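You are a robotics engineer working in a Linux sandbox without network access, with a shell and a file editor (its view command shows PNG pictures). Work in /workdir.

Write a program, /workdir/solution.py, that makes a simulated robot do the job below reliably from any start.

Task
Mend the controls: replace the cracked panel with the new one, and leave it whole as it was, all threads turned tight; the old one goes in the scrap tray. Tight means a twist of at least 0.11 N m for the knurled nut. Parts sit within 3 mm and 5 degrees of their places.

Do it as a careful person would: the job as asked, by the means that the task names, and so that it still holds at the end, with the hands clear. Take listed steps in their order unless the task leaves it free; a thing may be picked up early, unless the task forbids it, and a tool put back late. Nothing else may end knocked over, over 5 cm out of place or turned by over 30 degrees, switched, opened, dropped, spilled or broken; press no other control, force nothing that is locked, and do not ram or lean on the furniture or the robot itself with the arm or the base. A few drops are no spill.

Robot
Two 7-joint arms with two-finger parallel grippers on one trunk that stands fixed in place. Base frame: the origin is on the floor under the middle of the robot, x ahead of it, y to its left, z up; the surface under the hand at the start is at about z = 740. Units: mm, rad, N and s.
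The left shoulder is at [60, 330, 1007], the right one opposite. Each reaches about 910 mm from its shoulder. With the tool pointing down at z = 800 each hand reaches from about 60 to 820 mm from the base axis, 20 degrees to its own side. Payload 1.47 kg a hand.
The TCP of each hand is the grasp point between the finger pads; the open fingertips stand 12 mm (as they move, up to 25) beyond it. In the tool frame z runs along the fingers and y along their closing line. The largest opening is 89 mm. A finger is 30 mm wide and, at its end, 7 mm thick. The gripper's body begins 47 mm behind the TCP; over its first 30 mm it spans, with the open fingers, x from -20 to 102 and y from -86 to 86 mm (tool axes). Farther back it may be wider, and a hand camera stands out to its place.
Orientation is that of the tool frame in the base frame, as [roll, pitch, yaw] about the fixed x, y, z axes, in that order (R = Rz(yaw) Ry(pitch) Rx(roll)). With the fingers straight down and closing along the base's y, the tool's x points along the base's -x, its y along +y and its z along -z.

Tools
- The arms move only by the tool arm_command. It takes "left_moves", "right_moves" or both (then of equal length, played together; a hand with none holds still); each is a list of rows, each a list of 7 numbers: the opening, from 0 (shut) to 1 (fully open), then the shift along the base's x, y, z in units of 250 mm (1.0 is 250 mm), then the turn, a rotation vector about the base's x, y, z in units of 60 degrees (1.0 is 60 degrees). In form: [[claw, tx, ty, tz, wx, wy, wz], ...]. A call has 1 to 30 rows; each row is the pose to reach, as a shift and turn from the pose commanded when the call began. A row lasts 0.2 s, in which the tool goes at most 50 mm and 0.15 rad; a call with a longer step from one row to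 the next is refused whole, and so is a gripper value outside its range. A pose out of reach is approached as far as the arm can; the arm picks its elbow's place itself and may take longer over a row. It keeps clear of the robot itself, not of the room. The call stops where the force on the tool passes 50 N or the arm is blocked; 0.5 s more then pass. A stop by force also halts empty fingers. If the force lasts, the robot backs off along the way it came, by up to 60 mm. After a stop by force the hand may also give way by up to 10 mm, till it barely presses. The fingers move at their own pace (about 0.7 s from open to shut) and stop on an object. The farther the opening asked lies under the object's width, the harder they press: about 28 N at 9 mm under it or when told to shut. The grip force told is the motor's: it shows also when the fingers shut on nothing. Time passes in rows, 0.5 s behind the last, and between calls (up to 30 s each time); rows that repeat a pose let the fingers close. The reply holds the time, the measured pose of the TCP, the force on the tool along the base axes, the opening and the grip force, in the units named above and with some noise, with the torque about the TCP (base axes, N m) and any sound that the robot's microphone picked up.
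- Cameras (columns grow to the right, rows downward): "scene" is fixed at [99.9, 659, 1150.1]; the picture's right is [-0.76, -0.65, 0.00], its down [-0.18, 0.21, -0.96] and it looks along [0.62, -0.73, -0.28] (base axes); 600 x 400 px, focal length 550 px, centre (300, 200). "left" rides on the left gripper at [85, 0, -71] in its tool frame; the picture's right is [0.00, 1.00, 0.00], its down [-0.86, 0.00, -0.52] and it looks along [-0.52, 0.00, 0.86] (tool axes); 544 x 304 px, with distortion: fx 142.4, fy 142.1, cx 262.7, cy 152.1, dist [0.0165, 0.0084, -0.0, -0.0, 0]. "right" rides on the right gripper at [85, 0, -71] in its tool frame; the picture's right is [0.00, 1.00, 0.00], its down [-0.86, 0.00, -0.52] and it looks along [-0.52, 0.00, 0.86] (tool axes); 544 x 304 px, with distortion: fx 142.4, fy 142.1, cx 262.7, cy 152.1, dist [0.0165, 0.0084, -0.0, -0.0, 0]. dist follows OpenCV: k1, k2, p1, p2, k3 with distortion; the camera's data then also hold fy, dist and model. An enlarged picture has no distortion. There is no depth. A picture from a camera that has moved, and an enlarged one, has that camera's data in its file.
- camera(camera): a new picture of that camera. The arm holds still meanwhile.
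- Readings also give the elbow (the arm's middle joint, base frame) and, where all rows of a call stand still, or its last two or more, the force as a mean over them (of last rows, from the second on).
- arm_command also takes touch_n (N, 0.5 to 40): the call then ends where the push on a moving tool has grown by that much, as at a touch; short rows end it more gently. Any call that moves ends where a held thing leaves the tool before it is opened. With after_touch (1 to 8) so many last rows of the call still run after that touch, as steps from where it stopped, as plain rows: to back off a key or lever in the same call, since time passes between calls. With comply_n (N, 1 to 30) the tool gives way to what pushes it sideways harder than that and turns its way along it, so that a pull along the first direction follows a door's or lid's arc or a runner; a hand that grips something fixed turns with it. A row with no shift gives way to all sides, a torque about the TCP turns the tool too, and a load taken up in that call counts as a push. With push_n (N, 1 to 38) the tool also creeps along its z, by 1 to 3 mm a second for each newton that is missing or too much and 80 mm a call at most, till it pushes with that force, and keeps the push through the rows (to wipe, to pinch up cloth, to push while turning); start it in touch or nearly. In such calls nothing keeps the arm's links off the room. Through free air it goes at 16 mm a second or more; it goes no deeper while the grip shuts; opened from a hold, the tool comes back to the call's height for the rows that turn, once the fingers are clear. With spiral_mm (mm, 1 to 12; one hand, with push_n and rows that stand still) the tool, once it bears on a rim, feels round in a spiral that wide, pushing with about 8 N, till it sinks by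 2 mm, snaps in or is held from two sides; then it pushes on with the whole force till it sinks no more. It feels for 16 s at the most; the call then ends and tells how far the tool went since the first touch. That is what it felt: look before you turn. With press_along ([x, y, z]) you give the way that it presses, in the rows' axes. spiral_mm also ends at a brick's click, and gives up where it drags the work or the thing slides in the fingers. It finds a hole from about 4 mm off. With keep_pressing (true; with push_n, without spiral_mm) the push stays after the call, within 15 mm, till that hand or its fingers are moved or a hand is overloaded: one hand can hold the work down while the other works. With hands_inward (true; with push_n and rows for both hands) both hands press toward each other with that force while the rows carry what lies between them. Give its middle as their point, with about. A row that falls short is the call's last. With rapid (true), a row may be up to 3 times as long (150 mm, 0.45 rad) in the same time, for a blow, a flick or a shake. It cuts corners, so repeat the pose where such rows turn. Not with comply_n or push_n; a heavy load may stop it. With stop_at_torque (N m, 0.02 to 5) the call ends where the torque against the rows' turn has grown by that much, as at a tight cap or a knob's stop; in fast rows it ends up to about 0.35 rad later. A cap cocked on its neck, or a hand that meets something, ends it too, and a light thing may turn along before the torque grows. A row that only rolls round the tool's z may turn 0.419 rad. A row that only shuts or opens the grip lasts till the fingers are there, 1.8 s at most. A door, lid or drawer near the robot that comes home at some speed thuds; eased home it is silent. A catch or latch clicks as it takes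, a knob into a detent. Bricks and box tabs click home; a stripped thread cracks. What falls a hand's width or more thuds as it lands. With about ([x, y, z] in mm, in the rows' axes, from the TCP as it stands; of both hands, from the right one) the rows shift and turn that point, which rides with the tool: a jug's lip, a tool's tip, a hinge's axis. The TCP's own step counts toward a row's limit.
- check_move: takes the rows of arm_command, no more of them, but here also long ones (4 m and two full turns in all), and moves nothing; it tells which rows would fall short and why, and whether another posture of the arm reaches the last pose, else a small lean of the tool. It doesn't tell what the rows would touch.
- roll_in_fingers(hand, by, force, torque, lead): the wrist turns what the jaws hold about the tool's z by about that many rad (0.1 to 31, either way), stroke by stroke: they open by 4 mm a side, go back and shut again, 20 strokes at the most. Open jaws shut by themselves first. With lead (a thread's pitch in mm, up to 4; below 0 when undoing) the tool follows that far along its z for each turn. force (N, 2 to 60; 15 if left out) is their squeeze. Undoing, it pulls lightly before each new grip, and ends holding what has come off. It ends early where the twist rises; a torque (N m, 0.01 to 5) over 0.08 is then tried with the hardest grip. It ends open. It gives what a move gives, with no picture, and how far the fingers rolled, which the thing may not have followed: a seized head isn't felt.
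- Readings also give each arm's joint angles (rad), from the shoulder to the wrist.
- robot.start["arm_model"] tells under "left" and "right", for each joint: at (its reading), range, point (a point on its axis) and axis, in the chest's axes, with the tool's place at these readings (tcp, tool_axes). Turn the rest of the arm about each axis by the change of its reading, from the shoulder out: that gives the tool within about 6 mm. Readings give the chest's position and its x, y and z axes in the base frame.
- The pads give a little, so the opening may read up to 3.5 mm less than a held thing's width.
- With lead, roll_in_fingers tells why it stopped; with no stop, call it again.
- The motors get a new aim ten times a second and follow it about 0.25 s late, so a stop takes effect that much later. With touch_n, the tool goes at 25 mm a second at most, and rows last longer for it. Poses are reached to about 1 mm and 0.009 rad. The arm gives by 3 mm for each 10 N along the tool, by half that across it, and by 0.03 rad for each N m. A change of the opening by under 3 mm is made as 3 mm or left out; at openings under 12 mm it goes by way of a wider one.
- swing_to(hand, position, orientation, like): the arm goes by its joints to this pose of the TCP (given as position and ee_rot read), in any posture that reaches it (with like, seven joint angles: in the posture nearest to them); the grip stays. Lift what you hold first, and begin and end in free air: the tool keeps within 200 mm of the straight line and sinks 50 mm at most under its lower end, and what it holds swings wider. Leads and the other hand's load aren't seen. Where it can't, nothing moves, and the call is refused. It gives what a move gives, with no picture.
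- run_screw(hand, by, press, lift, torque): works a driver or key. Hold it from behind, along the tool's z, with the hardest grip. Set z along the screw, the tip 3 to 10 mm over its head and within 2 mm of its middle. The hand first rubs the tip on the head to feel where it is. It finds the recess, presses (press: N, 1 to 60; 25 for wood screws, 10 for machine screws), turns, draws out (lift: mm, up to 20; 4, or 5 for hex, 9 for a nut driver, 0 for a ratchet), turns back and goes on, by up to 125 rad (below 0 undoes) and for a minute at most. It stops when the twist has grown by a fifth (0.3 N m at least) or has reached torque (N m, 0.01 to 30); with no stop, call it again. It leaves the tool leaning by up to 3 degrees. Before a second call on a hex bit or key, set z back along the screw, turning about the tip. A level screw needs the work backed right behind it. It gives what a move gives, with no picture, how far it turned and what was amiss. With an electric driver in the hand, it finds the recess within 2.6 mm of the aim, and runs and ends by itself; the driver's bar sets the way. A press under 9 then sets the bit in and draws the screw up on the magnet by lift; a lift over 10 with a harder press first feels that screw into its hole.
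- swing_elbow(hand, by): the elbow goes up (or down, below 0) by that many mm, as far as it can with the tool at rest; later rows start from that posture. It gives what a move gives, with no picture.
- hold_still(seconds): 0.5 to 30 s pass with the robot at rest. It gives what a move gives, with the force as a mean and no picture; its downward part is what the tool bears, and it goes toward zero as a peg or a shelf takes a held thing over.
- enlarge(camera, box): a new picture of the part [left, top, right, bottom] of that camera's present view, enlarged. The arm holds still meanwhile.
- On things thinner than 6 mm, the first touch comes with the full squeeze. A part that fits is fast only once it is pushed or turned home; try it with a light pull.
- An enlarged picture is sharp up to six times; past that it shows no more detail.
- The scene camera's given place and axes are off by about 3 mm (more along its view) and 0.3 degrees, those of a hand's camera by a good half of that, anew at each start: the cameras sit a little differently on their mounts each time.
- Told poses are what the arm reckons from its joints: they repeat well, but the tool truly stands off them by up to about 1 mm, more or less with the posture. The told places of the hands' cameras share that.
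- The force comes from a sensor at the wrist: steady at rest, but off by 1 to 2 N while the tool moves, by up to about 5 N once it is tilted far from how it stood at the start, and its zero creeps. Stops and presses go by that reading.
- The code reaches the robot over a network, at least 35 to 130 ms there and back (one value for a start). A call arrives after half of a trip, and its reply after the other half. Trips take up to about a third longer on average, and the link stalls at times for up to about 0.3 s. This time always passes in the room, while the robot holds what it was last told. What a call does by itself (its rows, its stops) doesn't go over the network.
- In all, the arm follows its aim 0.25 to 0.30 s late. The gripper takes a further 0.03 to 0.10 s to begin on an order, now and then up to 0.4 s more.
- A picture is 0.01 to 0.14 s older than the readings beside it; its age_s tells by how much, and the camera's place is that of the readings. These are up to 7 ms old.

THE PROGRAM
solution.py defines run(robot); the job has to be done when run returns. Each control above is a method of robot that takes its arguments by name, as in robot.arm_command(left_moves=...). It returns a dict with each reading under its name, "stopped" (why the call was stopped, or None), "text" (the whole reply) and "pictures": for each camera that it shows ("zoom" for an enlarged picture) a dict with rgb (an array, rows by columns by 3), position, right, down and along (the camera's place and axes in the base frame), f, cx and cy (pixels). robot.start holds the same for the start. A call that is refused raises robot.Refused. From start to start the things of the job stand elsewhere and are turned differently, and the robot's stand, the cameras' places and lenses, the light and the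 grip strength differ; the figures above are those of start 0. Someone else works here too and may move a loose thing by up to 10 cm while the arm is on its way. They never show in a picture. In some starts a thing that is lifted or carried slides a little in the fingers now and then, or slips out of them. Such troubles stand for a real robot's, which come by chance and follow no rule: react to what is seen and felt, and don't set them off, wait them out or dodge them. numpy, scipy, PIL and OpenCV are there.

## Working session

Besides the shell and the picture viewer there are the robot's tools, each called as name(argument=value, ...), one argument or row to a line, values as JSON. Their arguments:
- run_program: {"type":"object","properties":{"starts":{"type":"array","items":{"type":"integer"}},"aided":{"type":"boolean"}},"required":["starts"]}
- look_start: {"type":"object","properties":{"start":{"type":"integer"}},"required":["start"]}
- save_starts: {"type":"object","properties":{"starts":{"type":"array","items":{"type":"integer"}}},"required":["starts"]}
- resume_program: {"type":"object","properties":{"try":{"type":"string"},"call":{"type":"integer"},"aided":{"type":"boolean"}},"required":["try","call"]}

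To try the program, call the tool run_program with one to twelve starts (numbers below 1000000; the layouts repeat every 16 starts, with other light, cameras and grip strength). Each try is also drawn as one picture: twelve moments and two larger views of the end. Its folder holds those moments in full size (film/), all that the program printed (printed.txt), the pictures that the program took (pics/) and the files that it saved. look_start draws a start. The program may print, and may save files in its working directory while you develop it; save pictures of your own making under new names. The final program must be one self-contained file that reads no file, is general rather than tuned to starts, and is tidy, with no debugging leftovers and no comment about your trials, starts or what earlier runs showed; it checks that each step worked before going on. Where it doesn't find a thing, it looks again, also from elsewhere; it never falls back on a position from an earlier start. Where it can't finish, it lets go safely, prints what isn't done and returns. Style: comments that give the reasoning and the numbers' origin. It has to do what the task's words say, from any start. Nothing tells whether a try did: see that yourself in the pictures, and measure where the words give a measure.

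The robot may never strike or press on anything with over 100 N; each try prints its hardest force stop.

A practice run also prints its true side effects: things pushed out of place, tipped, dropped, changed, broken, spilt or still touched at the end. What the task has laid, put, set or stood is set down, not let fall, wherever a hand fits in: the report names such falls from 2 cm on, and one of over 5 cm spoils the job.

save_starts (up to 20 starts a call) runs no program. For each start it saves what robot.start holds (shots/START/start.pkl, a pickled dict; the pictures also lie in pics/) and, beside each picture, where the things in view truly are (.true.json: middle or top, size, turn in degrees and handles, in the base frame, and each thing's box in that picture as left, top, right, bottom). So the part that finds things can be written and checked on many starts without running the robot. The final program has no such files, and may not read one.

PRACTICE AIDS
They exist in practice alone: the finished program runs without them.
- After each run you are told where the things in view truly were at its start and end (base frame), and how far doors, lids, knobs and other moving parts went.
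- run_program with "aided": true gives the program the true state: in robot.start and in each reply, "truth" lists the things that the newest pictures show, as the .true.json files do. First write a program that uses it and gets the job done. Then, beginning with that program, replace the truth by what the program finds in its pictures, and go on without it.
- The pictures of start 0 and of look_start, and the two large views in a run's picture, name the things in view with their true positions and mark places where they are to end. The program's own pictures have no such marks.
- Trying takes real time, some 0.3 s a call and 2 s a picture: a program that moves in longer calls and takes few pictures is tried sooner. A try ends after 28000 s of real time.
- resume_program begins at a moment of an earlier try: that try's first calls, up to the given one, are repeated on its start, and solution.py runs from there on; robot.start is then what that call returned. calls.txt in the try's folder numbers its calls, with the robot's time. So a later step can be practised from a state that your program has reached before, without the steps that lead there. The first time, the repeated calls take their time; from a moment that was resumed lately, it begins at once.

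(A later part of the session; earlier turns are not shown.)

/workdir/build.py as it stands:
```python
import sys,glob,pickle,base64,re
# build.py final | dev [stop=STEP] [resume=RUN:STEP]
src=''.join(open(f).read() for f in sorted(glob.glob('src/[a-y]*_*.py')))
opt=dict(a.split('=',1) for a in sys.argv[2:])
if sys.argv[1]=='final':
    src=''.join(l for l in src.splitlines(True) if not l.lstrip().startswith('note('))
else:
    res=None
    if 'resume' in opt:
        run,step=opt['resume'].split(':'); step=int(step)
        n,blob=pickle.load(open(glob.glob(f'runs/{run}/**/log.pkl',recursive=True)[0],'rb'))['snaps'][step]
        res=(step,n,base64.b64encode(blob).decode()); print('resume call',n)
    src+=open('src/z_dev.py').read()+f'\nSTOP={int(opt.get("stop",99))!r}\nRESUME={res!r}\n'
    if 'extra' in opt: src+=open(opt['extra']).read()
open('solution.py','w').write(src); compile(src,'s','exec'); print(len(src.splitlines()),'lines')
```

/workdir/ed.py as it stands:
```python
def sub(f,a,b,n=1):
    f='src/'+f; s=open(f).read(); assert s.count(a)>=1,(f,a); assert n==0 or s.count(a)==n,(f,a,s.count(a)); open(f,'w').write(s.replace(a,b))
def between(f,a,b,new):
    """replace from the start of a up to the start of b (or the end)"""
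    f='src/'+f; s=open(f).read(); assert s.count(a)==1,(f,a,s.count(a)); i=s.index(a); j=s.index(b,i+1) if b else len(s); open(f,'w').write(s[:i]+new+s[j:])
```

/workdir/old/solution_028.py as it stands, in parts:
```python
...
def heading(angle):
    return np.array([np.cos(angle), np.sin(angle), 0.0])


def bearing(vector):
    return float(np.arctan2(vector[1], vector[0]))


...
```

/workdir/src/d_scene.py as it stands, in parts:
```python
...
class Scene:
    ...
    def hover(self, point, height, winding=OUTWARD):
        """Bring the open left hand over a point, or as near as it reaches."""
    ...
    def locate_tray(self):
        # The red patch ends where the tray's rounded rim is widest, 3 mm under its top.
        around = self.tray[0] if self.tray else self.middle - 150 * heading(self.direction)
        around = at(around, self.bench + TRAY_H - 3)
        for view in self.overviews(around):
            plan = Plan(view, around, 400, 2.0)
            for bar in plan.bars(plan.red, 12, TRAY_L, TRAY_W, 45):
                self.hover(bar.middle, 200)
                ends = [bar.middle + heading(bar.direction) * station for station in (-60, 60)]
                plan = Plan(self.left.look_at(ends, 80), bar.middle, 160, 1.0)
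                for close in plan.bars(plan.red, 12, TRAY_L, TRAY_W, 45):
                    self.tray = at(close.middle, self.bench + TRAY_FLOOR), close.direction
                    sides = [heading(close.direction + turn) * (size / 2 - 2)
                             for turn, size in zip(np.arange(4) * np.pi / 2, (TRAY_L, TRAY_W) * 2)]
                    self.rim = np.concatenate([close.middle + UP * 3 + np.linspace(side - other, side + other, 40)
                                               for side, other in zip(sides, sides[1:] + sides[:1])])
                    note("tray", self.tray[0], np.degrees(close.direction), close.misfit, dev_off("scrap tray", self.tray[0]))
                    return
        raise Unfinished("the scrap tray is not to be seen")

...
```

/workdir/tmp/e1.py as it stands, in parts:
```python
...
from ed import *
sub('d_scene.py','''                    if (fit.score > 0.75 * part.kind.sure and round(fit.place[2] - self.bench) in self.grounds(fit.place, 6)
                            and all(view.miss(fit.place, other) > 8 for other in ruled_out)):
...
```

View /workdir/tmp/a.png

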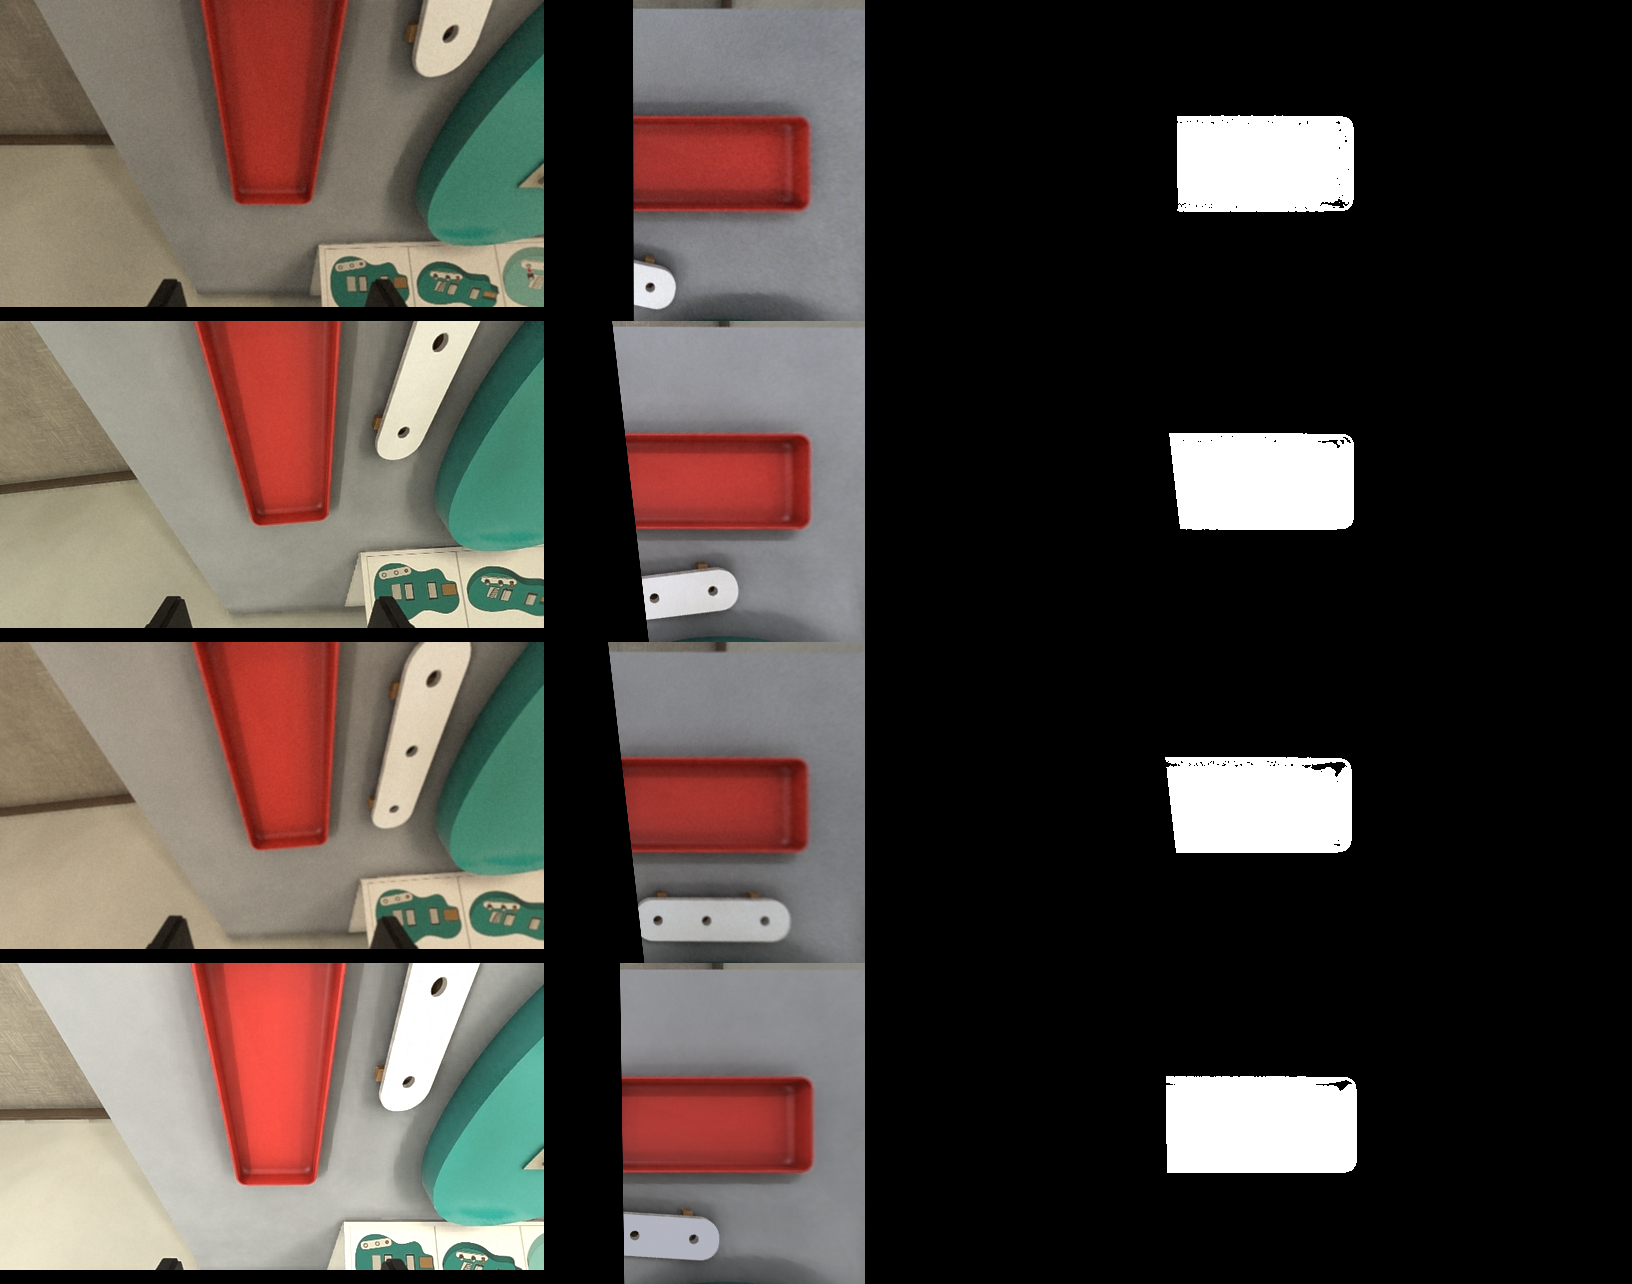

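```bash
cd /workdir && cat > tmp/e2.py <<'EOF'
import sys; sys.path.insert(0,'/workdir')
from ed import *
sub('d_scene.py','''                self.hover(bar.middle, 200)
''','''                # The camera looks outward: it stands back, or the near end is cut off.
                self.hover(bar.middle + 90 * heading(bearing(self.left.shoulder - bar.middle)), 200)
''')
EOF
python tmp/e2.py; cat x_pdrop.py; cat lgq.py; python build.py dev stop=9 extra=x_pdrop.py
```

```text
_command = Arm.command
LEFT = {"cracked panel": 1, "new panel": 1}
def _dropping(arm, steps, **options):
    if "rng" not in DEV: DEV["rng"] = np.random.default_rng(int(abs(arm.robot.start["pictures"]["scene"]["position"][0]) * 1000) + SEED)
    rng = DEV["rng"]; name = arm.load.kind.name if arm.load else None
    if LEFT.get(name, 0) > 0 and np.linalg.norm(steps[-1][0][:2]) > 50 and not options:
        LEFT[name] -= 1
        n = len(steps) - 3
        k = int(rng.integers(1, n + 1))
        if rng.random() < 0.6: k = int(rng.integers(1, 6)) if name == "cracked panel" else n - int(rng.integers(0, 5))
        _command(arm, steps[:max(k, 1)])
        turn = arm.axes[:, 1] * rng.uniform(-0.07, 0.07) + arm.axes[:, 0] * rng.uniform(-0.07, 0.07)
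        _command(arm, [(np.zeros(3), turn), (np.zeros(3), 2 * turn)])
        part = arm.load
        arm.set_gap(60); arm.robot.hold_still(seconds=2)
        note("DROPPED", name, part.centre)
        raise Mishap("injected drop")
    _command(arm, steps, **options)
Arm.command = _dropping
SEED = 2
import sys,re
for name in sys.argv[1:]:
    print('==',name); line=''
    for l in open(f'runs/{name}/log.txt'):
        m=re.match(r'#(\d+) \*\* (\w+) (.*)',l)
        if '====' in l and line: line+=' <'+l.split()[2]+'> '
        if not m: continue
        n,t,r=m.groups()
        if t=='holes' and 'ends' in r:
            offs=re.findall(r'off\[(.*?)\] tilt(\d+)',r); sc=r.split(' off')[0].split()[-1]; p=re.match(r'\[(.*?)\]',r)[1]
            if offs: line+=f"H[{' '.join(x.split('.')[0] for x in p.split())}] s{sc} t{offs[0][1]} "+(f"e[{offs[1][0]}] " if float(sc)<.3 else '')
        elif t=='grip': line+='G'+re.sub(r'\.\d+','',r)+' '
        elif t=='drawn': line+='D'+r.split(']')[0]+'] '
        elif t=='worked': line+='W'+r.split('} ')[1].split()[0]+' '
        elif t=='SAY':
            print(n,line[-170:],'>',r.replace('Once more, as ','').replace('the fingers met something on their way to the','MET').replace(' panel','')[:50]); line=''
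1603 lines
```

run_program(
  starts=[100,106,136,137,138,139,140,141,142,143,145,146],
  aided=true,
)

```text
start 100: the program ran to its end; ended at 1243 s after 336 calls; force stops 0; side effects: none; picture: runs/032_start100/film.png
truly, at the start (base frame, mm): new panel middle [604.0, -27.0, 754.0], turned -13.0 degrees; knurled nut middle [621.0, 200.0, 791.0], turned -90.0 degrees; switch tip middle [621.0, 200.0, 806.0], turned -90.0 degrees; knurled nut middle [628.0, 151.0, 791.0], turned -90.0 degrees; black knob middle [628.0, 151.0, 805.0], turned -90.0 degrees; knurled nut middle [637.0, 92.0, 791.0], turned -90.0 degrees; black knob middle [637.0, 92.0, 805.0], turned -90.0 degrees; cracked panel middle [629.0, 145.0, 784.0], turned -82.0 degrees; scrap tray top [693.0, -135.0, 744.0], turned -90.0 degrees; panel rest middle [604.0, -27.0, 745.0], turned -13.0 degrees; scrap tray middle [693.0, -135.0, 752.0], turned -90.0 degrees; guitar body middle [722.0, 231.0, 774.0], turned -90.0 degrees
truly, at the end (base frame, mm): new panel middle [626.0, 146.0, 784.0], turned -82.0 degrees; knurled nut middle [523.0, 241.0, 743.0], turned -104.0 degrees; switch tip middle [478.0, 196.0, 750.0], turned -90.0 degrees; knurled nut middle [430.0, 156.0, 743.0], turned -104.0 degrees; black knob middle [494.0, 135.0, 749.0], turned -90.0 degrees; knurled nut middle [445.0, 91.0, 743.0], turned -104.0 degrees; black knob middle [503.0, 71.0, 749.0], turned -90.0 degrees; cracked panel middle [694.0, -135.0, 748.0], turned -180.0 degrees; scrap tray top [693.0, -135.0, 744.0], turned -90.0 degrees; guitar body middle [720.0, 231.0, 774.0], turned -91.0 degrees; panel rest middle [604.0, -27.0, 745.0], turned -13.0 degrees; scrap tray middle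 [693.0, -135.0, 752.0], turned -90.0 degrees; control panel leaflet middle [995.0, 134.0, 873.0], turned -92.0 degrees; gold pole piece middle [619.0, 552.0, 759.0], turned -90.0 degrees; gold pole piece middle [655.0, 552.0, 759.0], turned -90.0 degrees; gold pole piece middle [691.0, 552.0, 759.0], turned -90.0 degrees
DEV done 9 336 3 mishaps

start 106: the program ran to its end; ended at 1241 s after 336 calls; force stops 0; side effects: none; picture: runs/032_start106/film.png
truly, at the start (base frame, mm): new panel middle [605.0, -66.0, 754.0], turned 0.0 degrees; knurled nut middle [521.0, 150.0, 791.0], turned -90.0 degrees; switch tip middle [521.0, 150.0, 806.0], turned -90.0 degrees; knurled nut middle [528.0, 101.0, 791.0], turned -90.0 degrees; black knob middle [528.0, 101.0, 805.0], turned -90.0 degrees; knurled nut middle [537.0, 42.0, 791.0], turned -90.0 degrees; black knob middle [537.0, 42.0, 805.0], turned -90.0 degrees; cracked panel middle [529.0, 95.0, 784.0], turned -82.0 degrees; scrap tray top [593.0, -185.0, 744.0], turned -90.0 degrees; panel rest middle [605.0, -66.0, 745.0], turned 0.0 degrees; scrap tray middle [593.0, -185.0, 752.0], turned -90.0 degrees; guitar body middle [622.0, 181.0, 774.0], turned -90.0 degrees; gold pole piece middle [519.0, 502.0, 759.0], turned -90.0 degrees; gold pole piece middle [555.0, 502.0, 759.0], turned -90.0 degrees; gold pole piece middle [591.0, 502.0, 759.0], turned -90.0 degrees
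truly, at the end (base frame, mm): new panel middle [527.0, 97.0, 784.0], turned -83.0 degrees; knurled nut middle [434.0, 192.0, 743.0], turned -104.0 degrees; switch tip middle [385.0, 152.0, 750.0], turned -91.0 degrees; knurled nut middle [336.0, 110.0, 743.0], turned -105.0 degrees; black knob middle [395.0, 87.0, 749.0], turned -90.0 degrees; knurled nut middle [345.0, 42.0, 743.0], turned -105.0 degrees; black knob middle [405.0, 21.0, 749.0], turned -90.0 degrees; cracked panel middle [592.0, -183.0, 748.0], turned -179.0 degrees; scrap tray top [593.0, -185.0, 744.0], turned -90.0 degrees; guitar body middle [621.0, 184.0, 774.0], turned -90.0 degrees; panel rest middle [605.0, -66.0, 745.0], turned 0.0 degrees; scrap tray middle [593.0, -185.0, 752.0], turned -90.0 degrees; control panel leaflet middle [890.0, 134.0, 873.0], turned -89.0 degrees; gold pole piece middle [519.0, 502.0, 759.0], turned -90.0 degrees; gold pole piece middle [555.0, 502.0, 759.0], turned -90.0 degrees; gold pole piece middle [591.0, 502.0, 759.0], turned -90.0 degrees
DEV done 9 336 4 mishaps

start 136: the program ran to its end; ended at 1187 s after 312 calls; force stops 0; side effects: none; picture: runs/032_start136/film.png
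truly, at the start (base frame, mm): new panel middle [655.0, -119.0, 754.0], turned 6.0 degrees; knurled nut middle [571.0, 101.0, 791.0], turned -90.0 degrees; switch tip middle [571.0, 101.0, 806.0], turned -90.0 degrees; knurled nut middle [578.0, 51.0, 791.0], turned -90.0 degrees; black knob middle [578.0, 51.0, 805.0], turned -90.0 degrees; knurled nut middle [587.0, -8.0, 791.0], turned -90.0 degrees; black knob middle [587.0, -8.0, 805.0], turned -90.0 degrees; cracked panel middle [579.0, 45.0, 784.0], turned -82.0 degrees; scrap tray top [643.0, -235.0, 744.0], turned -90.0 degrees; guitar body middle [672.0, 132.0, 774.0], turned -90.0 degrees; panel rest middle [655.0, -119.0, 745.0], turned 6.0 degrees; scrap tray middle [643.0, -235.0, 752.0], turned -90.0 degrees
truly, at the end (base frame, mm): new panel middle [580.0, 43.0, 784.0], turned -81.0 degrees; knurled nut middle [375.0, 58.0, 743.0], turned -104.0 degrees; switch tip middle [424.0, 98.0, 750.0], turned -90.0 degrees; knurled nut middle [395.0, -1.0, 743.0], turned -104.0 degrees; black knob middle [445.0, 38.0, 749.0], turned -90.0 degrees; knurled nut middle [410.0, -73.0, 743.0], turned -105.0 degrees; black knob middle [455.0, -27.0, 749.0], turned -91.0 degrees; cracked panel middle [642.0, -234.0, 748.0], turned -180.0 degrees; scrap tray top [643.0, -235.0, 744.0], turned -90.0 degrees; guitar body middle [672.0, 130.0, 774.0], turned -90.0 degrees; panel rest middle [655.0, -119.0, 745.0], turned 6.0 degrees; scrap tray middle [643.0, -235.0, 752.0], turned -90.0 degrees; control panel leaflet middle [934.0, 28.0, 873.0], turned -92.0 degrees; gold pole piece middle [569.0, 452.0, 759.0], turned -90.0 degrees; gold pole piece middle [605.0, 452.0, 759.0], turned -90.0 degrees; gold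 pole piece middle [641.0, 452.0, 759.0], turned -90.0 degrees
DEV done 9 312 2 mishaps

start 137: the program ran to its end; ended at 1303 s after 382 calls; force stops 0; side effects: none; picture: runs/032_start137/film.png
truly, at the start (base frame, mm): new panel middle [696.0, -80.0, 754.0], turned 13.0 degrees; knurled nut middle [571.0, 151.0, 791.0], turned -90.0 degrees; switch tip middle [571.0, 151.0, 806.0], turned -90.0 degrees; black knob middle [578.0, 101.0, 805.0], turned -90.0 degrees; knurled nut middle [586.0, 42.0, 791.0], turned -90.0 degrees; black knob middle [586.0, 42.0, 805.0], turned -90.0 degrees; cracked panel middle [579.0, 95.0, 784.0], turned -82.0 degrees; scrap tray top [643.0, -185.0, 744.0], turned -90.0 degrees; guitar body middle [672.0, 182.0, 774.0], turned -90.0 degrees; gold pole piece middle [605.0, 502.0, 759.0], turned -90.0 degrees; silver pole piece middle [569.0, 538.0, 759.0], turned -90.0 degrees; scrap tray middle [643.0, -185.0, 752.0], turned -90.0 degrees; pole holder middle [623.0, 520.0, 747.0], turned 0.0 degrees
truly, at the end (base frame, mm): new panel middle [581.0, 93.0, 784.0], turned -81.0 degrees; knurled nut middle [377.0, 107.0, 743.0], turned -104.0 degrees; switch tip middle [426.0, 147.0, 750.0], turned -90.0 degrees; knurled nut middle [396.0, 45.0, 743.0], turned -104.0 degrees; black knob middle [446.0, 87.0, 749.0], turned -90.0 degrees; knurled nut middle [412.0, -23.0, 743.0], turned -104.0 degrees; black knob middle [455.0, 21.0, 749.0], turned -90.0 degrees; cracked panel middle [644.0, -185.0, 748.0], turned 180.0 degrees; scrap tray top [643.0, -185.0, 744.0], turned -90.0 degrees; guitar body middle [673.0, 180.0, 774.0], turned -90.0 degrees; panel rest middle [696.0, -80.0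, 745.0], turned 13.0 degrees; scrap tray middle [643.0, -185.0, 752.0], turned -90.0 degrees; control panel leaflet middle [940.0, 118.0, 873.0], turned -91.0 degrees; gold pole piece middle [605.0, 502.0, 759.0], turned -90.0 degrees
DEV done 9 382 5 mishaps

start 138: the program ran to its end; ended at 1209 s after 321 calls; force stops 0; side effects: none; picture: runs/032_start138/film.png
truly, at the start (base frame, mm): new panel middle [605.0, -66.0, 754.0], turned 0.0 degrees; knurled nut middle [521.0, 150.0, 791.0], turned -90.0 degrees; switch tip middle [521.0, 150.0, 806.0], turned -90.0 degrees; knurled nut middle [528.0, 101.0, 791.0], turned -90.0 degrees; black knob middle [528.0, 101.0, 805.0], turned -90.0 degrees; knurled nut middle [537.0, 42.0, 791.0], turned -90.0 degrees; black knob middle [537.0, 42.0, 805.0], turned -90.0 degrees; cracked panel middle [529.0, 95.0, 784.0], turned -82.0 degrees; scrap tray top [593.0, -185.0, 744.0], turned -90.0 degrees; scrap tray middle [593.0, -185.0, 752.0], turned -90.0 degrees; panel rest middle [605.0, -66.0, 745.0], turned 0.0 degrees; guitar body middle [622.0, 181.0, 774.0], turned -90.0 degrees
truly, at the end (base frame, mm): new panel middle [529.0, 95.0, 784.0], turned -82.0 degrees; knurled nut middle [325.0, 108.0, 743.0], turned -104.0 degrees; switch tip middle [374.0, 149.0, 750.0], turned -90.0 degrees; knurled nut middle [344.0, 49.0, 743.0], turned -104.0 degrees; black knob middle [395.0, 88.0, 749.0], turned -90.0 degrees; knurled nut middle [360.0, -22.0, 743.0], turned -104.0 degrees; black knob middle [405.0, 24.0, 749.0], turned -90.0 degrees; cracked panel middle [590.0, -184.0, 748.0], turned 179.0 degrees; scrap tray top [593.0, -185.0, 744.0], turned -90.0 degrees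; guitar body middle [622.0, 181.0, 774.0], turned -90.0 degrees; panel rest middle [605.0, -66.0, 745.0], turned 0.0 degrees; scrap tray middle [593.0, -185.0, 752.0], turned -90.0 degrees; control panel leaflet middle [890.0, 134.0, 873.0], turned -89.0 degrees; gold pole piece middle [519.0, 502.0, 759.0], turned -90.0 degrees; gold pole piece middle [555.0, 502.0, 759.0], turned -90.0 degrees; gold pole piece middle [591.0, 502.0, 759.0], turned -90.0 degrees
DEV done 9 321 4 mishaps

start 139: the program ran to its end; ended at 1165 s after 302 calls; force stops 0; side effects: none; picture: runs/032_start139/film.png
truly, at the start (base frame, mm): new panel middle [677.0, -82.0, 754.0], turned 0.0 degrees; knurled nut middle [571.0, 150.0, 791.0], turned -90.0 degrees; switch tip middle [571.0, 150.0, 806.0], turned -90.0 degrees; knurled nut middle [578.0, 101.0, 791.0], turned -90.0 degrees; black knob middle [578.0, 101.0, 805.0], turned -90.0 degrees; knurled nut middle [587.0, 42.0, 791.0], turned -90.0 degrees; black knob middle [587.0, 42.0, 805.0], turned -90.0 degrees; cracked panel middle [579.0, 95.0, 784.0], turned -82.0 degrees; scrap tray top [643.0, -185.0, 744.0], turned -90.0 degrees; guitar body middle [672.0, 181.0, 774.0], turned -90.0 degrees; scrap tray middle [643.0, -185.0, 752.0], turned -90.0 degrees; gold pole piece middle [569.0, 502.0, 759.0], turned -90.0 degrees; gold pole piece middle [605.0, 502.0, 759.0], turned -90.0 degrees
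truly, at the end (base frame, mm): new panel middle [580.0, 93.0, 784.0], turned -81.0 degrees; knurled nut middle [375.0, 113.0, 743.0], turned -104.0 degrees; switch tip middle [429.0, 148.0, 750.0], turned -90.0 degrees; knurled nut middle [395.0, 48.0, 743.0], turned -104.0 degrees; black knob middle [445.0, 88.0, 749.0], turned -90.0 degrees; knurled nut middle [410.0, -21.0, 743.0], turned -104.0 degrees; black knob middle [454.0, 23.0, 749.0], turned -90.0 degrees; cracked panel middle [643.0, -185.0, 748.0], turned 180.0 degrees; scrap tray top [644.0, -185.0, 744.0], turned -90.0 degrees; guitar body middle [673.0, 180.0, 774.0], turned -90.0 degrees; panel rest middle [677.0, -83.0, 745.0], turned 1.0 degrees; scrap tray middle [644.0, -185.0, 752.0], turned -90.0 degrees; control panel leaflet middle [940.0, 108.0, 873.0], turned -87.0 degrees; gold pole piece middle [569.0, 502.0, 759.0], turned -90.0 degrees; gold pole piece middle [605.0, 502.0, 759.0], turned -90.0 degrees; gold pole piece middle [641.0, 502.0, 759.0], turned -90.0 degrees
DEV done 9 302 2 mishaps

start 140: the program ran to its end; ended at 1223 s after 325 calls; force stops 0; side effects: none; picture: runs/032_start140/film.png
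truly, at the start (base frame, mm): new panel middle [628.0, -125.0, 754.0], turned -13.0 degrees; knurled nut middle [571.0, 101.0, 791.0], turned -90.0 degrees; switch tip middle [571.0, 101.0, 806.0], turned -90.0 degrees; black knob middle [578.0, 51.0, 805.0], turned -90.0 degrees; black knob middle [587.0, -8.0, 805.0], turned -90.0 degrees; cracked panel middle [579.0, 45.0, 784.0], turned -82.0 degrees; scrap tray top [643.0, -235.0, 744.0], turned -90.0 degrees; panel rest middle [628.0, -125.0, 745.0], turned -13.0 degrees; scrap tray middle [643.0, -235.0, 752.0], turned -90.0 degrees; guitar body middle [672.0, 132.0, 774.0], turned -90.0 degrees; gold pole piece middle [569.0, 452.0, 759.0], turned -90.0 degrees; gold pole piece middle [605.0, 452.0, 759.0], turned -90.0 degrees
truly, at the end (base frame, mm): new panel middle [581.0, 44.0, 784.0], turned -82.0 degrees; knurled nut middle [475.0, 136.0, 743.0], turned -104.0 degrees; switch tip middle [425.0, 96.0, 750.0], turned -90.0 degrees; knurled nut middle [380.0, 26.0, 743.0], turned -104.0 degrees; black knob middle [444.0, 36.0, 749.0], turned -90.0 degrees; knurled nut middle [394.0, -49.0, 743.0], turned -104.0 degrees; black knob middle [455.0, -28.0, 749.0], turned -90.0 degrees; cracked panel middle [644.0, -234.0, 748.0], turned 180.0 degrees; scrap tray top [643.0, -235.0, 744.0], turned -90.0 degrees; guitar body middle [673.0, 130.0, 774.0], turned -90.0 degrees; panel rest middle [628.0, -125.0, 745.0], turned -13.0 degrees; scrap tray middle [643.0, -235.0, 752.0], turned -90.0 degrees; control panel leaflet middle [940.0, 149.0, 873.0], turned -87.0 degrees; gold pole piece middle [641.0, 452.0, 759.0], turned -90.0 degrees
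DEV done 9 325 3 mishaps

start 141: the program ran to its end; ended at 1292 s after 348 calls; force stops 0; side effects: none; picture: runs/032_start141/film.png
truly, at the start (base frame, mm): new panel middle [692.0, -25.0, 754.0], turned -11.0 degrees; knurled nut middle [621.0, 200.0, 791.0], turned -90.0 degrees; switch tip middle [621.0, 200.0, 806.0], turned -90.0 degrees; knurled nut middle [628.0, 151.0, 791.0], turned -90.0 degrees; black knob middle [628.0, 151.0, 805.0], turned -90.0 degrees; knurled nut middle [637.0, 92.0, 791.0], turned -90.0 degrees; black knob middle [637.0, 92.0, 805.0], turned -90.0 degrees; cracked panel middle [629.0, 145.0, 784.0], turned -82.0 degrees; scrap tray top [693.0, -135.0, 744.0], turned -90.0 degrees; scrap tray middle [693.0, -135.0, 752.0], turned -90.0 degrees; gold pole piece middle [619.0, 552.0, 759.0], turned -90.0 degrees; guitar body middle [722.0, 231.0, 774.0], turned -90.0 degrees; panel rest middle [692.0, -25.0, 745.0], turned -11.0 degrees; gold pole piece middle [655.0, 552.0, 759.0], turned -90.0 degrees; silver pole piece middle [619.0, 588.0, 759.0], turned -90.0 degrees; gold pole piece middle [691.0, 552.0, 759.0], turned -90.0 degrees
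truly, at the end (base frame, mm): new panel middle [628.0, 146.0, 784.0], turned -82.0 degrees; knurled nut middle [427.0, 225.0, 743.0], turned -104.0 degrees; switch tip middle [487.0, 200.0, 750.0], turned -90.0 degrees; knurled nut middle [433.0, 161.0, 743.0], turned -103.0 degrees; black knob middle [491.0, 136.0, 749.0], turned -90.0 degrees; knurled nut middle [441.0, 90.0, 743.0], turned -104.0 degrees; black knob middle [503.0, 70.0, 749.0], turned -90.0 degrees; cracked panel middle [694.0, -134.0, 748.0], turned -180.0 degrees; scrap tray top [693.0, -134.0, 744.0], turned -90.0 degrees; guitar body middle [721.0, 231.0, 774.0], turned -90.0 degrees; panel rest middle [692.0, -25.0, 745.0], turned -11.0 degrees; scrap tray middle [693.0, -134.0, 752.0], turned -90.0 degrees; control panel leaflet middle [980.0, 157.0, 873.0], turned -89.0 degrees; gold pole piece middle [619.0, 552.0, 759.0], turned -90.0 degrees; gold pole piece middle [655.0, 552.0, 759.0], turned -90.0 degrees; gold pole piece middle [691.0, 552.0, 759.0], turned -90.0 degrees
DEV done 9 348 5 mishaps

start 142: the program ran to its end; ended at 1148 s after 298 calls; force stops 0; side effects: none; picture: runs/032_start142/film.png
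truly, at the start (base frame, mm): new panel middle [551.0, -67.0, 754.0], turned -7.0 degrees; knurled nut middle [521.0, 151.0, 791.0], turned -90.0 degrees; switch tip middle [521.0, 151.0, 806.0], turned -90.0 degrees; knurled nut middle [528.0, 101.0, 791.0], turned -90.0 degrees; black knob middle [528.0, 101.0, 805.0], turned -90.0 degrees; knurled nut middle [536.0, 42.0, 791.0], turned -90.0 degrees; black knob middle [536.0, 42.0, 805.0], turned -90.0 degrees; cracked panel middle [529.0, 95.0, 784.0], turned -82.0 degrees; scrap tray top [593.0, -185.0, 744.0], turned -90.0 degrees; panel rest middle [551.0, -67.0, 745.0], turned -7.0 degrees; scrap tray middle [593.0, -185.0, 752.0], turned -90.0 degrees; guitar body middle [622.0, 182.0, 774.0], turned -90.0 degrees; gold pole piece middle [519.0, 502.0, 759.0], turned -90.0 degrees; gold pole piece middle [555.0, 502.0, 759.0], turned -90.0 degrees
truly, at the end (base frame, mm): new panel middle [530.0, 97.0, 784.0], turned -82.0 degrees; knurled nut middle [426.0, 188.0, 743.0], turned -104.0 degrees; switch tip middle [375.0, 147.0, 750.0], turned -90.0 degrees; knurled nut middle [325.0, 102.0, 743.0], turned -104.0 degrees; black knob middle [396.0, 88.0, 749.0], turned -90.0 degrees; knurled nut middle [345.0, 42.0, 743.0], turned -104.0 degrees; black knob middle [406.0, 22.0, 749.0], turned -90.0 degrees; cracked panel middle [595.0, -184.0, 748.0], turned -179.0 degrees; scrap tray top [593.0, -185.0, 744.0], turned -90.0 degrees; guitar body middle [623.0, 183.0, 774.0], turned -90.0 degrees; panel rest middle [551.0, -67.0, 745.0], turned -7.0 degrees; scrap tray middle [593.0, -185.0, 752.0], turned -90.0 degrees; control panel leaflet middle [891.0, 127.0, 873.0], turned -91.0 degrees; gold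 pole piece middle [519.0, 502.0, 759.0], turned -90.0 degrees; gold pole piece middle [555.0, 502.0, 759.0], turned -90.0 degrees; gold pole piece middle [591.0, 502.0, 759.0], turned -90.0 degrees
DEV done 9 298 2 mishaps

start 143: the program ran to its end; ended at 1182 s after 312 calls; force stops 0; side effects: none; picture: runs/032_start143/film.png
truly, at the start (base frame, mm): new panel middle [524.0, -140.0, 754.0], turned 5.0 degrees; knurled nut middle [521.0, 101.0, 791.0], turned -90.0 degrees; switch tip middle [521.0, 101.0, 806.0], turned -90.0 degrees; knurled nut middle [528.0, 51.0, 791.0], turned -90.0 degrees; black knob middle [528.0, 51.0, 805.0], turned -90.0 degrees; knurled nut middle [537.0, -8.0, 791.0], turned -90.0 degrees; black knob middle [537.0, -8.0, 805.0], turned -90.0 degrees; cracked panel middle [529.0, 45.0, 784.0], turned -82.0 degrees; scrap tray top [593.0, -235.0, 744.0], turned -90.0 degrees; guitar body middle [622.0, 132.0, 774.0], turned -90.0 degrees; panel rest middle [524.0, -140.0, 745.0], turned 5.0 degrees; scrap tray middle [593.0, -235.0, 752.0], turned -90.0 degrees; gold pole piece middle [519.0, 452.0, 759.0], turned -90.0 degrees; gold pole piece middle [555.0, 452.0, 759.0], turned -90.0 degrees; gold pole piece middle [591.0, 452.0, 759.0], turned -90.0 degrees
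truly, at the end (base frame, mm): new panel middle [531.0, 43.0, 784.0], turned -82.0 degrees; knurled nut middle [331.0, 63.0, 743.0], turned -104.0 degrees; switch tip middle [385.0, 98.0, 750.0], turned -90.0 degrees; knurled nut middle [341.0, -8.0, 743.0], turned -104.0 degrees; black knob middle [391.0, 34.0, 749.0], turned -90.0 degrees; knurled nut middle [361.0, -73.0, 743.0], turned -105.0 degrees; black knob middle [405.0, -27.0, 749.0], turned -90.0 degrees; cracked panel middle [595.0, -236.0, 748.0], turned -180.0 degrees; scrap tray top [593.0, -235.0, 744.0], turned -90.0 degrees; guitar body middle [623.0, 131.0, 774.0], turned -90.0 degrees; panel rest middle [524.0, -140.0, 745.0], turned 5.0 degrees; scrap tray middle [593.0, -235.0, 752.0], turned -90.0 degrees; control panel leaflet middle [881.0, -54.0, 873.0], turned -91.0 degrees; gold pole piece middle [519.0, 452.0, 759.0], turned -90.0 degrees; gold pole piece middle [555.0, 452.0, 759.0], turned -90.0 degrees; gold pole piece middle [591.0, 452.0, 759.0], turned -90.0 degrees
DEV done 9 312 2 mishaps

start 145: the program ran to its end; ended at 1477 s after 445 calls; force stops 0; side effects: none; picture: runs/032_start145/film.png
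truly, at the start (base frame, mm): new panel middle [590.0, -61.0, 754.0], turned -1.0 degrees; knurled nut middle [571.0, 151.0, 791.0], turned -90.0 degrees; switch tip middle [571.0, 151.0, 806.0], turned -90.0 degrees; knurled nut middle [578.0, 101.0, 791.0], turned -90.0 degrees; black knob middle [578.0, 101.0, 805.0], turned -90.0 degrees; knurled nut middle [586.0, 42.0, 791.0], turned -90.0 degrees; black knob middle [586.0, 42.0, 805.0], turned -90.0 degrees; cracked panel middle [579.0, 95.0, 784.0], turned -82.0 degrees; scrap tray top [643.0, -185.0, 744.0], turned -90.0 degrees; panel rest middle [590.0, -61.0, 745.0], turned -1.0 degrees; scrap tray middle [643.0, -185.0, 752.0], turned -90.0 degrees; guitar body middle [672.0, 182.0, 774.0], turned -90.0 degrees; gold pole piece middle [569.0, 502.0, 759.0], turned -90.0 degrees; gold pole piece middle [605.0, 502.0, 759.0], turned -90.0 degrees; silver pole piece middle [569.0, 538.0, 759.0], turned -90.0 degrees; gold pole piece middle [641.0, 502.0, 759.0], turned -90.0 degrees
truly, at the end (base frame, mm): new panel middle [579.0, 96.0, 784.0], turned -82.0 degrees; knurled nut middle [471.0, 192.0, 743.0], turned -104.0 degrees; switch tip middle [424.0, 147.0, 750.0], turned -90.0 degrees; knurled nut middle [390.0, 57.0, 743.0], turned -104.0 degrees; black knob middle [446.0, 87.0, 749.0], turned -90.0 degrees; knurled nut middle [400.0, -8.0, 743.0], turned -104.0 degrees; black knob middle [456.0, 21.0, 749.0], turned -91.0 degrees; cracked panel middle [643.0, -184.0, 748.0], turned -179.0 degrees; scrap tray top [643.0, -184.0, 744.0], turned -89.0 degrees; guitar body middle [672.0, 182.0, 774.0], turned -90.0 degrees; panel rest middle [590.0, -62.0, 745.0], turned -1.0 degrees; scrap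 tray middle [643.0, -184.0, 752.0], turned -89.0 degrees; control panel leaflet middle [941.0, 73.0, 873.0], turned -93.0 degrees; gold pole piece middle [569.0, 502.0, 759.0], turned -90.0 degrees; gold pole piece middle [605.0, 502.0, 759.0], turned -90.0 degrees; gold pole piece middle [641.0, 502.0, 759.0], turned -90.0 degrees
DEV done 9 445 8 mishaps

start 146: the program ran to its end; ended at 1321 s after 372 calls; force stops 0; side effects: none; picture: runs/032_start146/film.png
truly, at the start (base frame, mm): new panel middle [542.0, -113.0, 754.0], turned -4.0 degrees; knurled nut middle [521.0, 101.0, 791.0], turned -90.0 degrees; switch tip middle [521.0, 101.0, 806.0], turned -90.0 degrees; knurled nut middle [528.0, 51.0, 791.0], turned -90.0 degrees; black knob middle [528.0, 51.0, 805.0], turned -90.0 degrees; knurled nut middle [537.0, -8.0, 791.0], turned -90.0 degrees; black knob middle [537.0, -8.0, 805.0], turned -90.0 degrees; cracked panel middle [529.0, 45.0, 784.0], turned -82.0 degrees; scrap tray top [593.0, -235.0, 744.0], turned -90.0 degrees; panel rest middle [542.0, -113.0, 745.0], turned -4.0 degrees; scrap tray middle [593.0, -235.0, 752.0], turned -90.0 degrees; guitar body middle [622.0, 132.0, 774.0], turned -90.0 degrees
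truly, at the end (base frame, mm): new panel middle [530.0, 43.0, 784.0], turned -81.0 degrees; knurled nut middle [430.0, 125.0, 743.0], turned -104.0 degrees; switch tip middle [375.0, 94.0, 750.0], turned -90.0 degrees; knurled nut middle [326.0, 50.0, 743.0], turned -103.0 degrees; black knob middle [394.0, 35.0, 749.0], turned -90.0 degrees; knurled nut middle [345.0, -10.0, 743.0], turned -104.0 degrees; black knob middle [404.0, -30.0, 749.0], turned -90.0 degrees; cracked panel middle [593.0, -236.0, 748.0], turned 180.0 degrees; scrap tray top [594.0, -237.0, 744.0], turned -90.0 degrees; guitar body middle [622.0, 130.0, 774.0], turned -90.0 degrees; panel rest middle [542.0, -119.0, 745.0], turned 1.0 degrees; scrap tray middle [594.0, -237.0, 752.0], turned -90.0 degrees; control panel leaflet middle [880.0, 56.0, 873.0], turned -90.0 degrees; gold pole piece middle [519.0, 452.0, 759.0], turned -90.0 degrees; gold pole piece middle [555.0, 452.0, 759.0], turned -90.0 degrees; gold pole piece middle [591.0, 452.0, 759.0], turned -90.0 degrees
DEV done 9 372 5 mishaps
```

```bash
cd /workdir; python build.py final && python chk.py && cp solution.py old/solution_033.py && diff old/solution_028.py solution.py; grep -n -i "note(\|DEV\|truth\|open(\|pickle\|trial\|start [0-9]\|run [0-9]" solution.py
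```

```text
1474 lines
undefined []
unused top ['run']
unknown attrs []
long lines []
852c852,853
<                 self.hover(bar.middle, 200)
---
>                 # The camera looks outward: it stands back, or the near end is cut off.
>                 self.hover(bar.middle + 90 * heading(bearing(self.left.shoulder - bar.middle)), 200)
```

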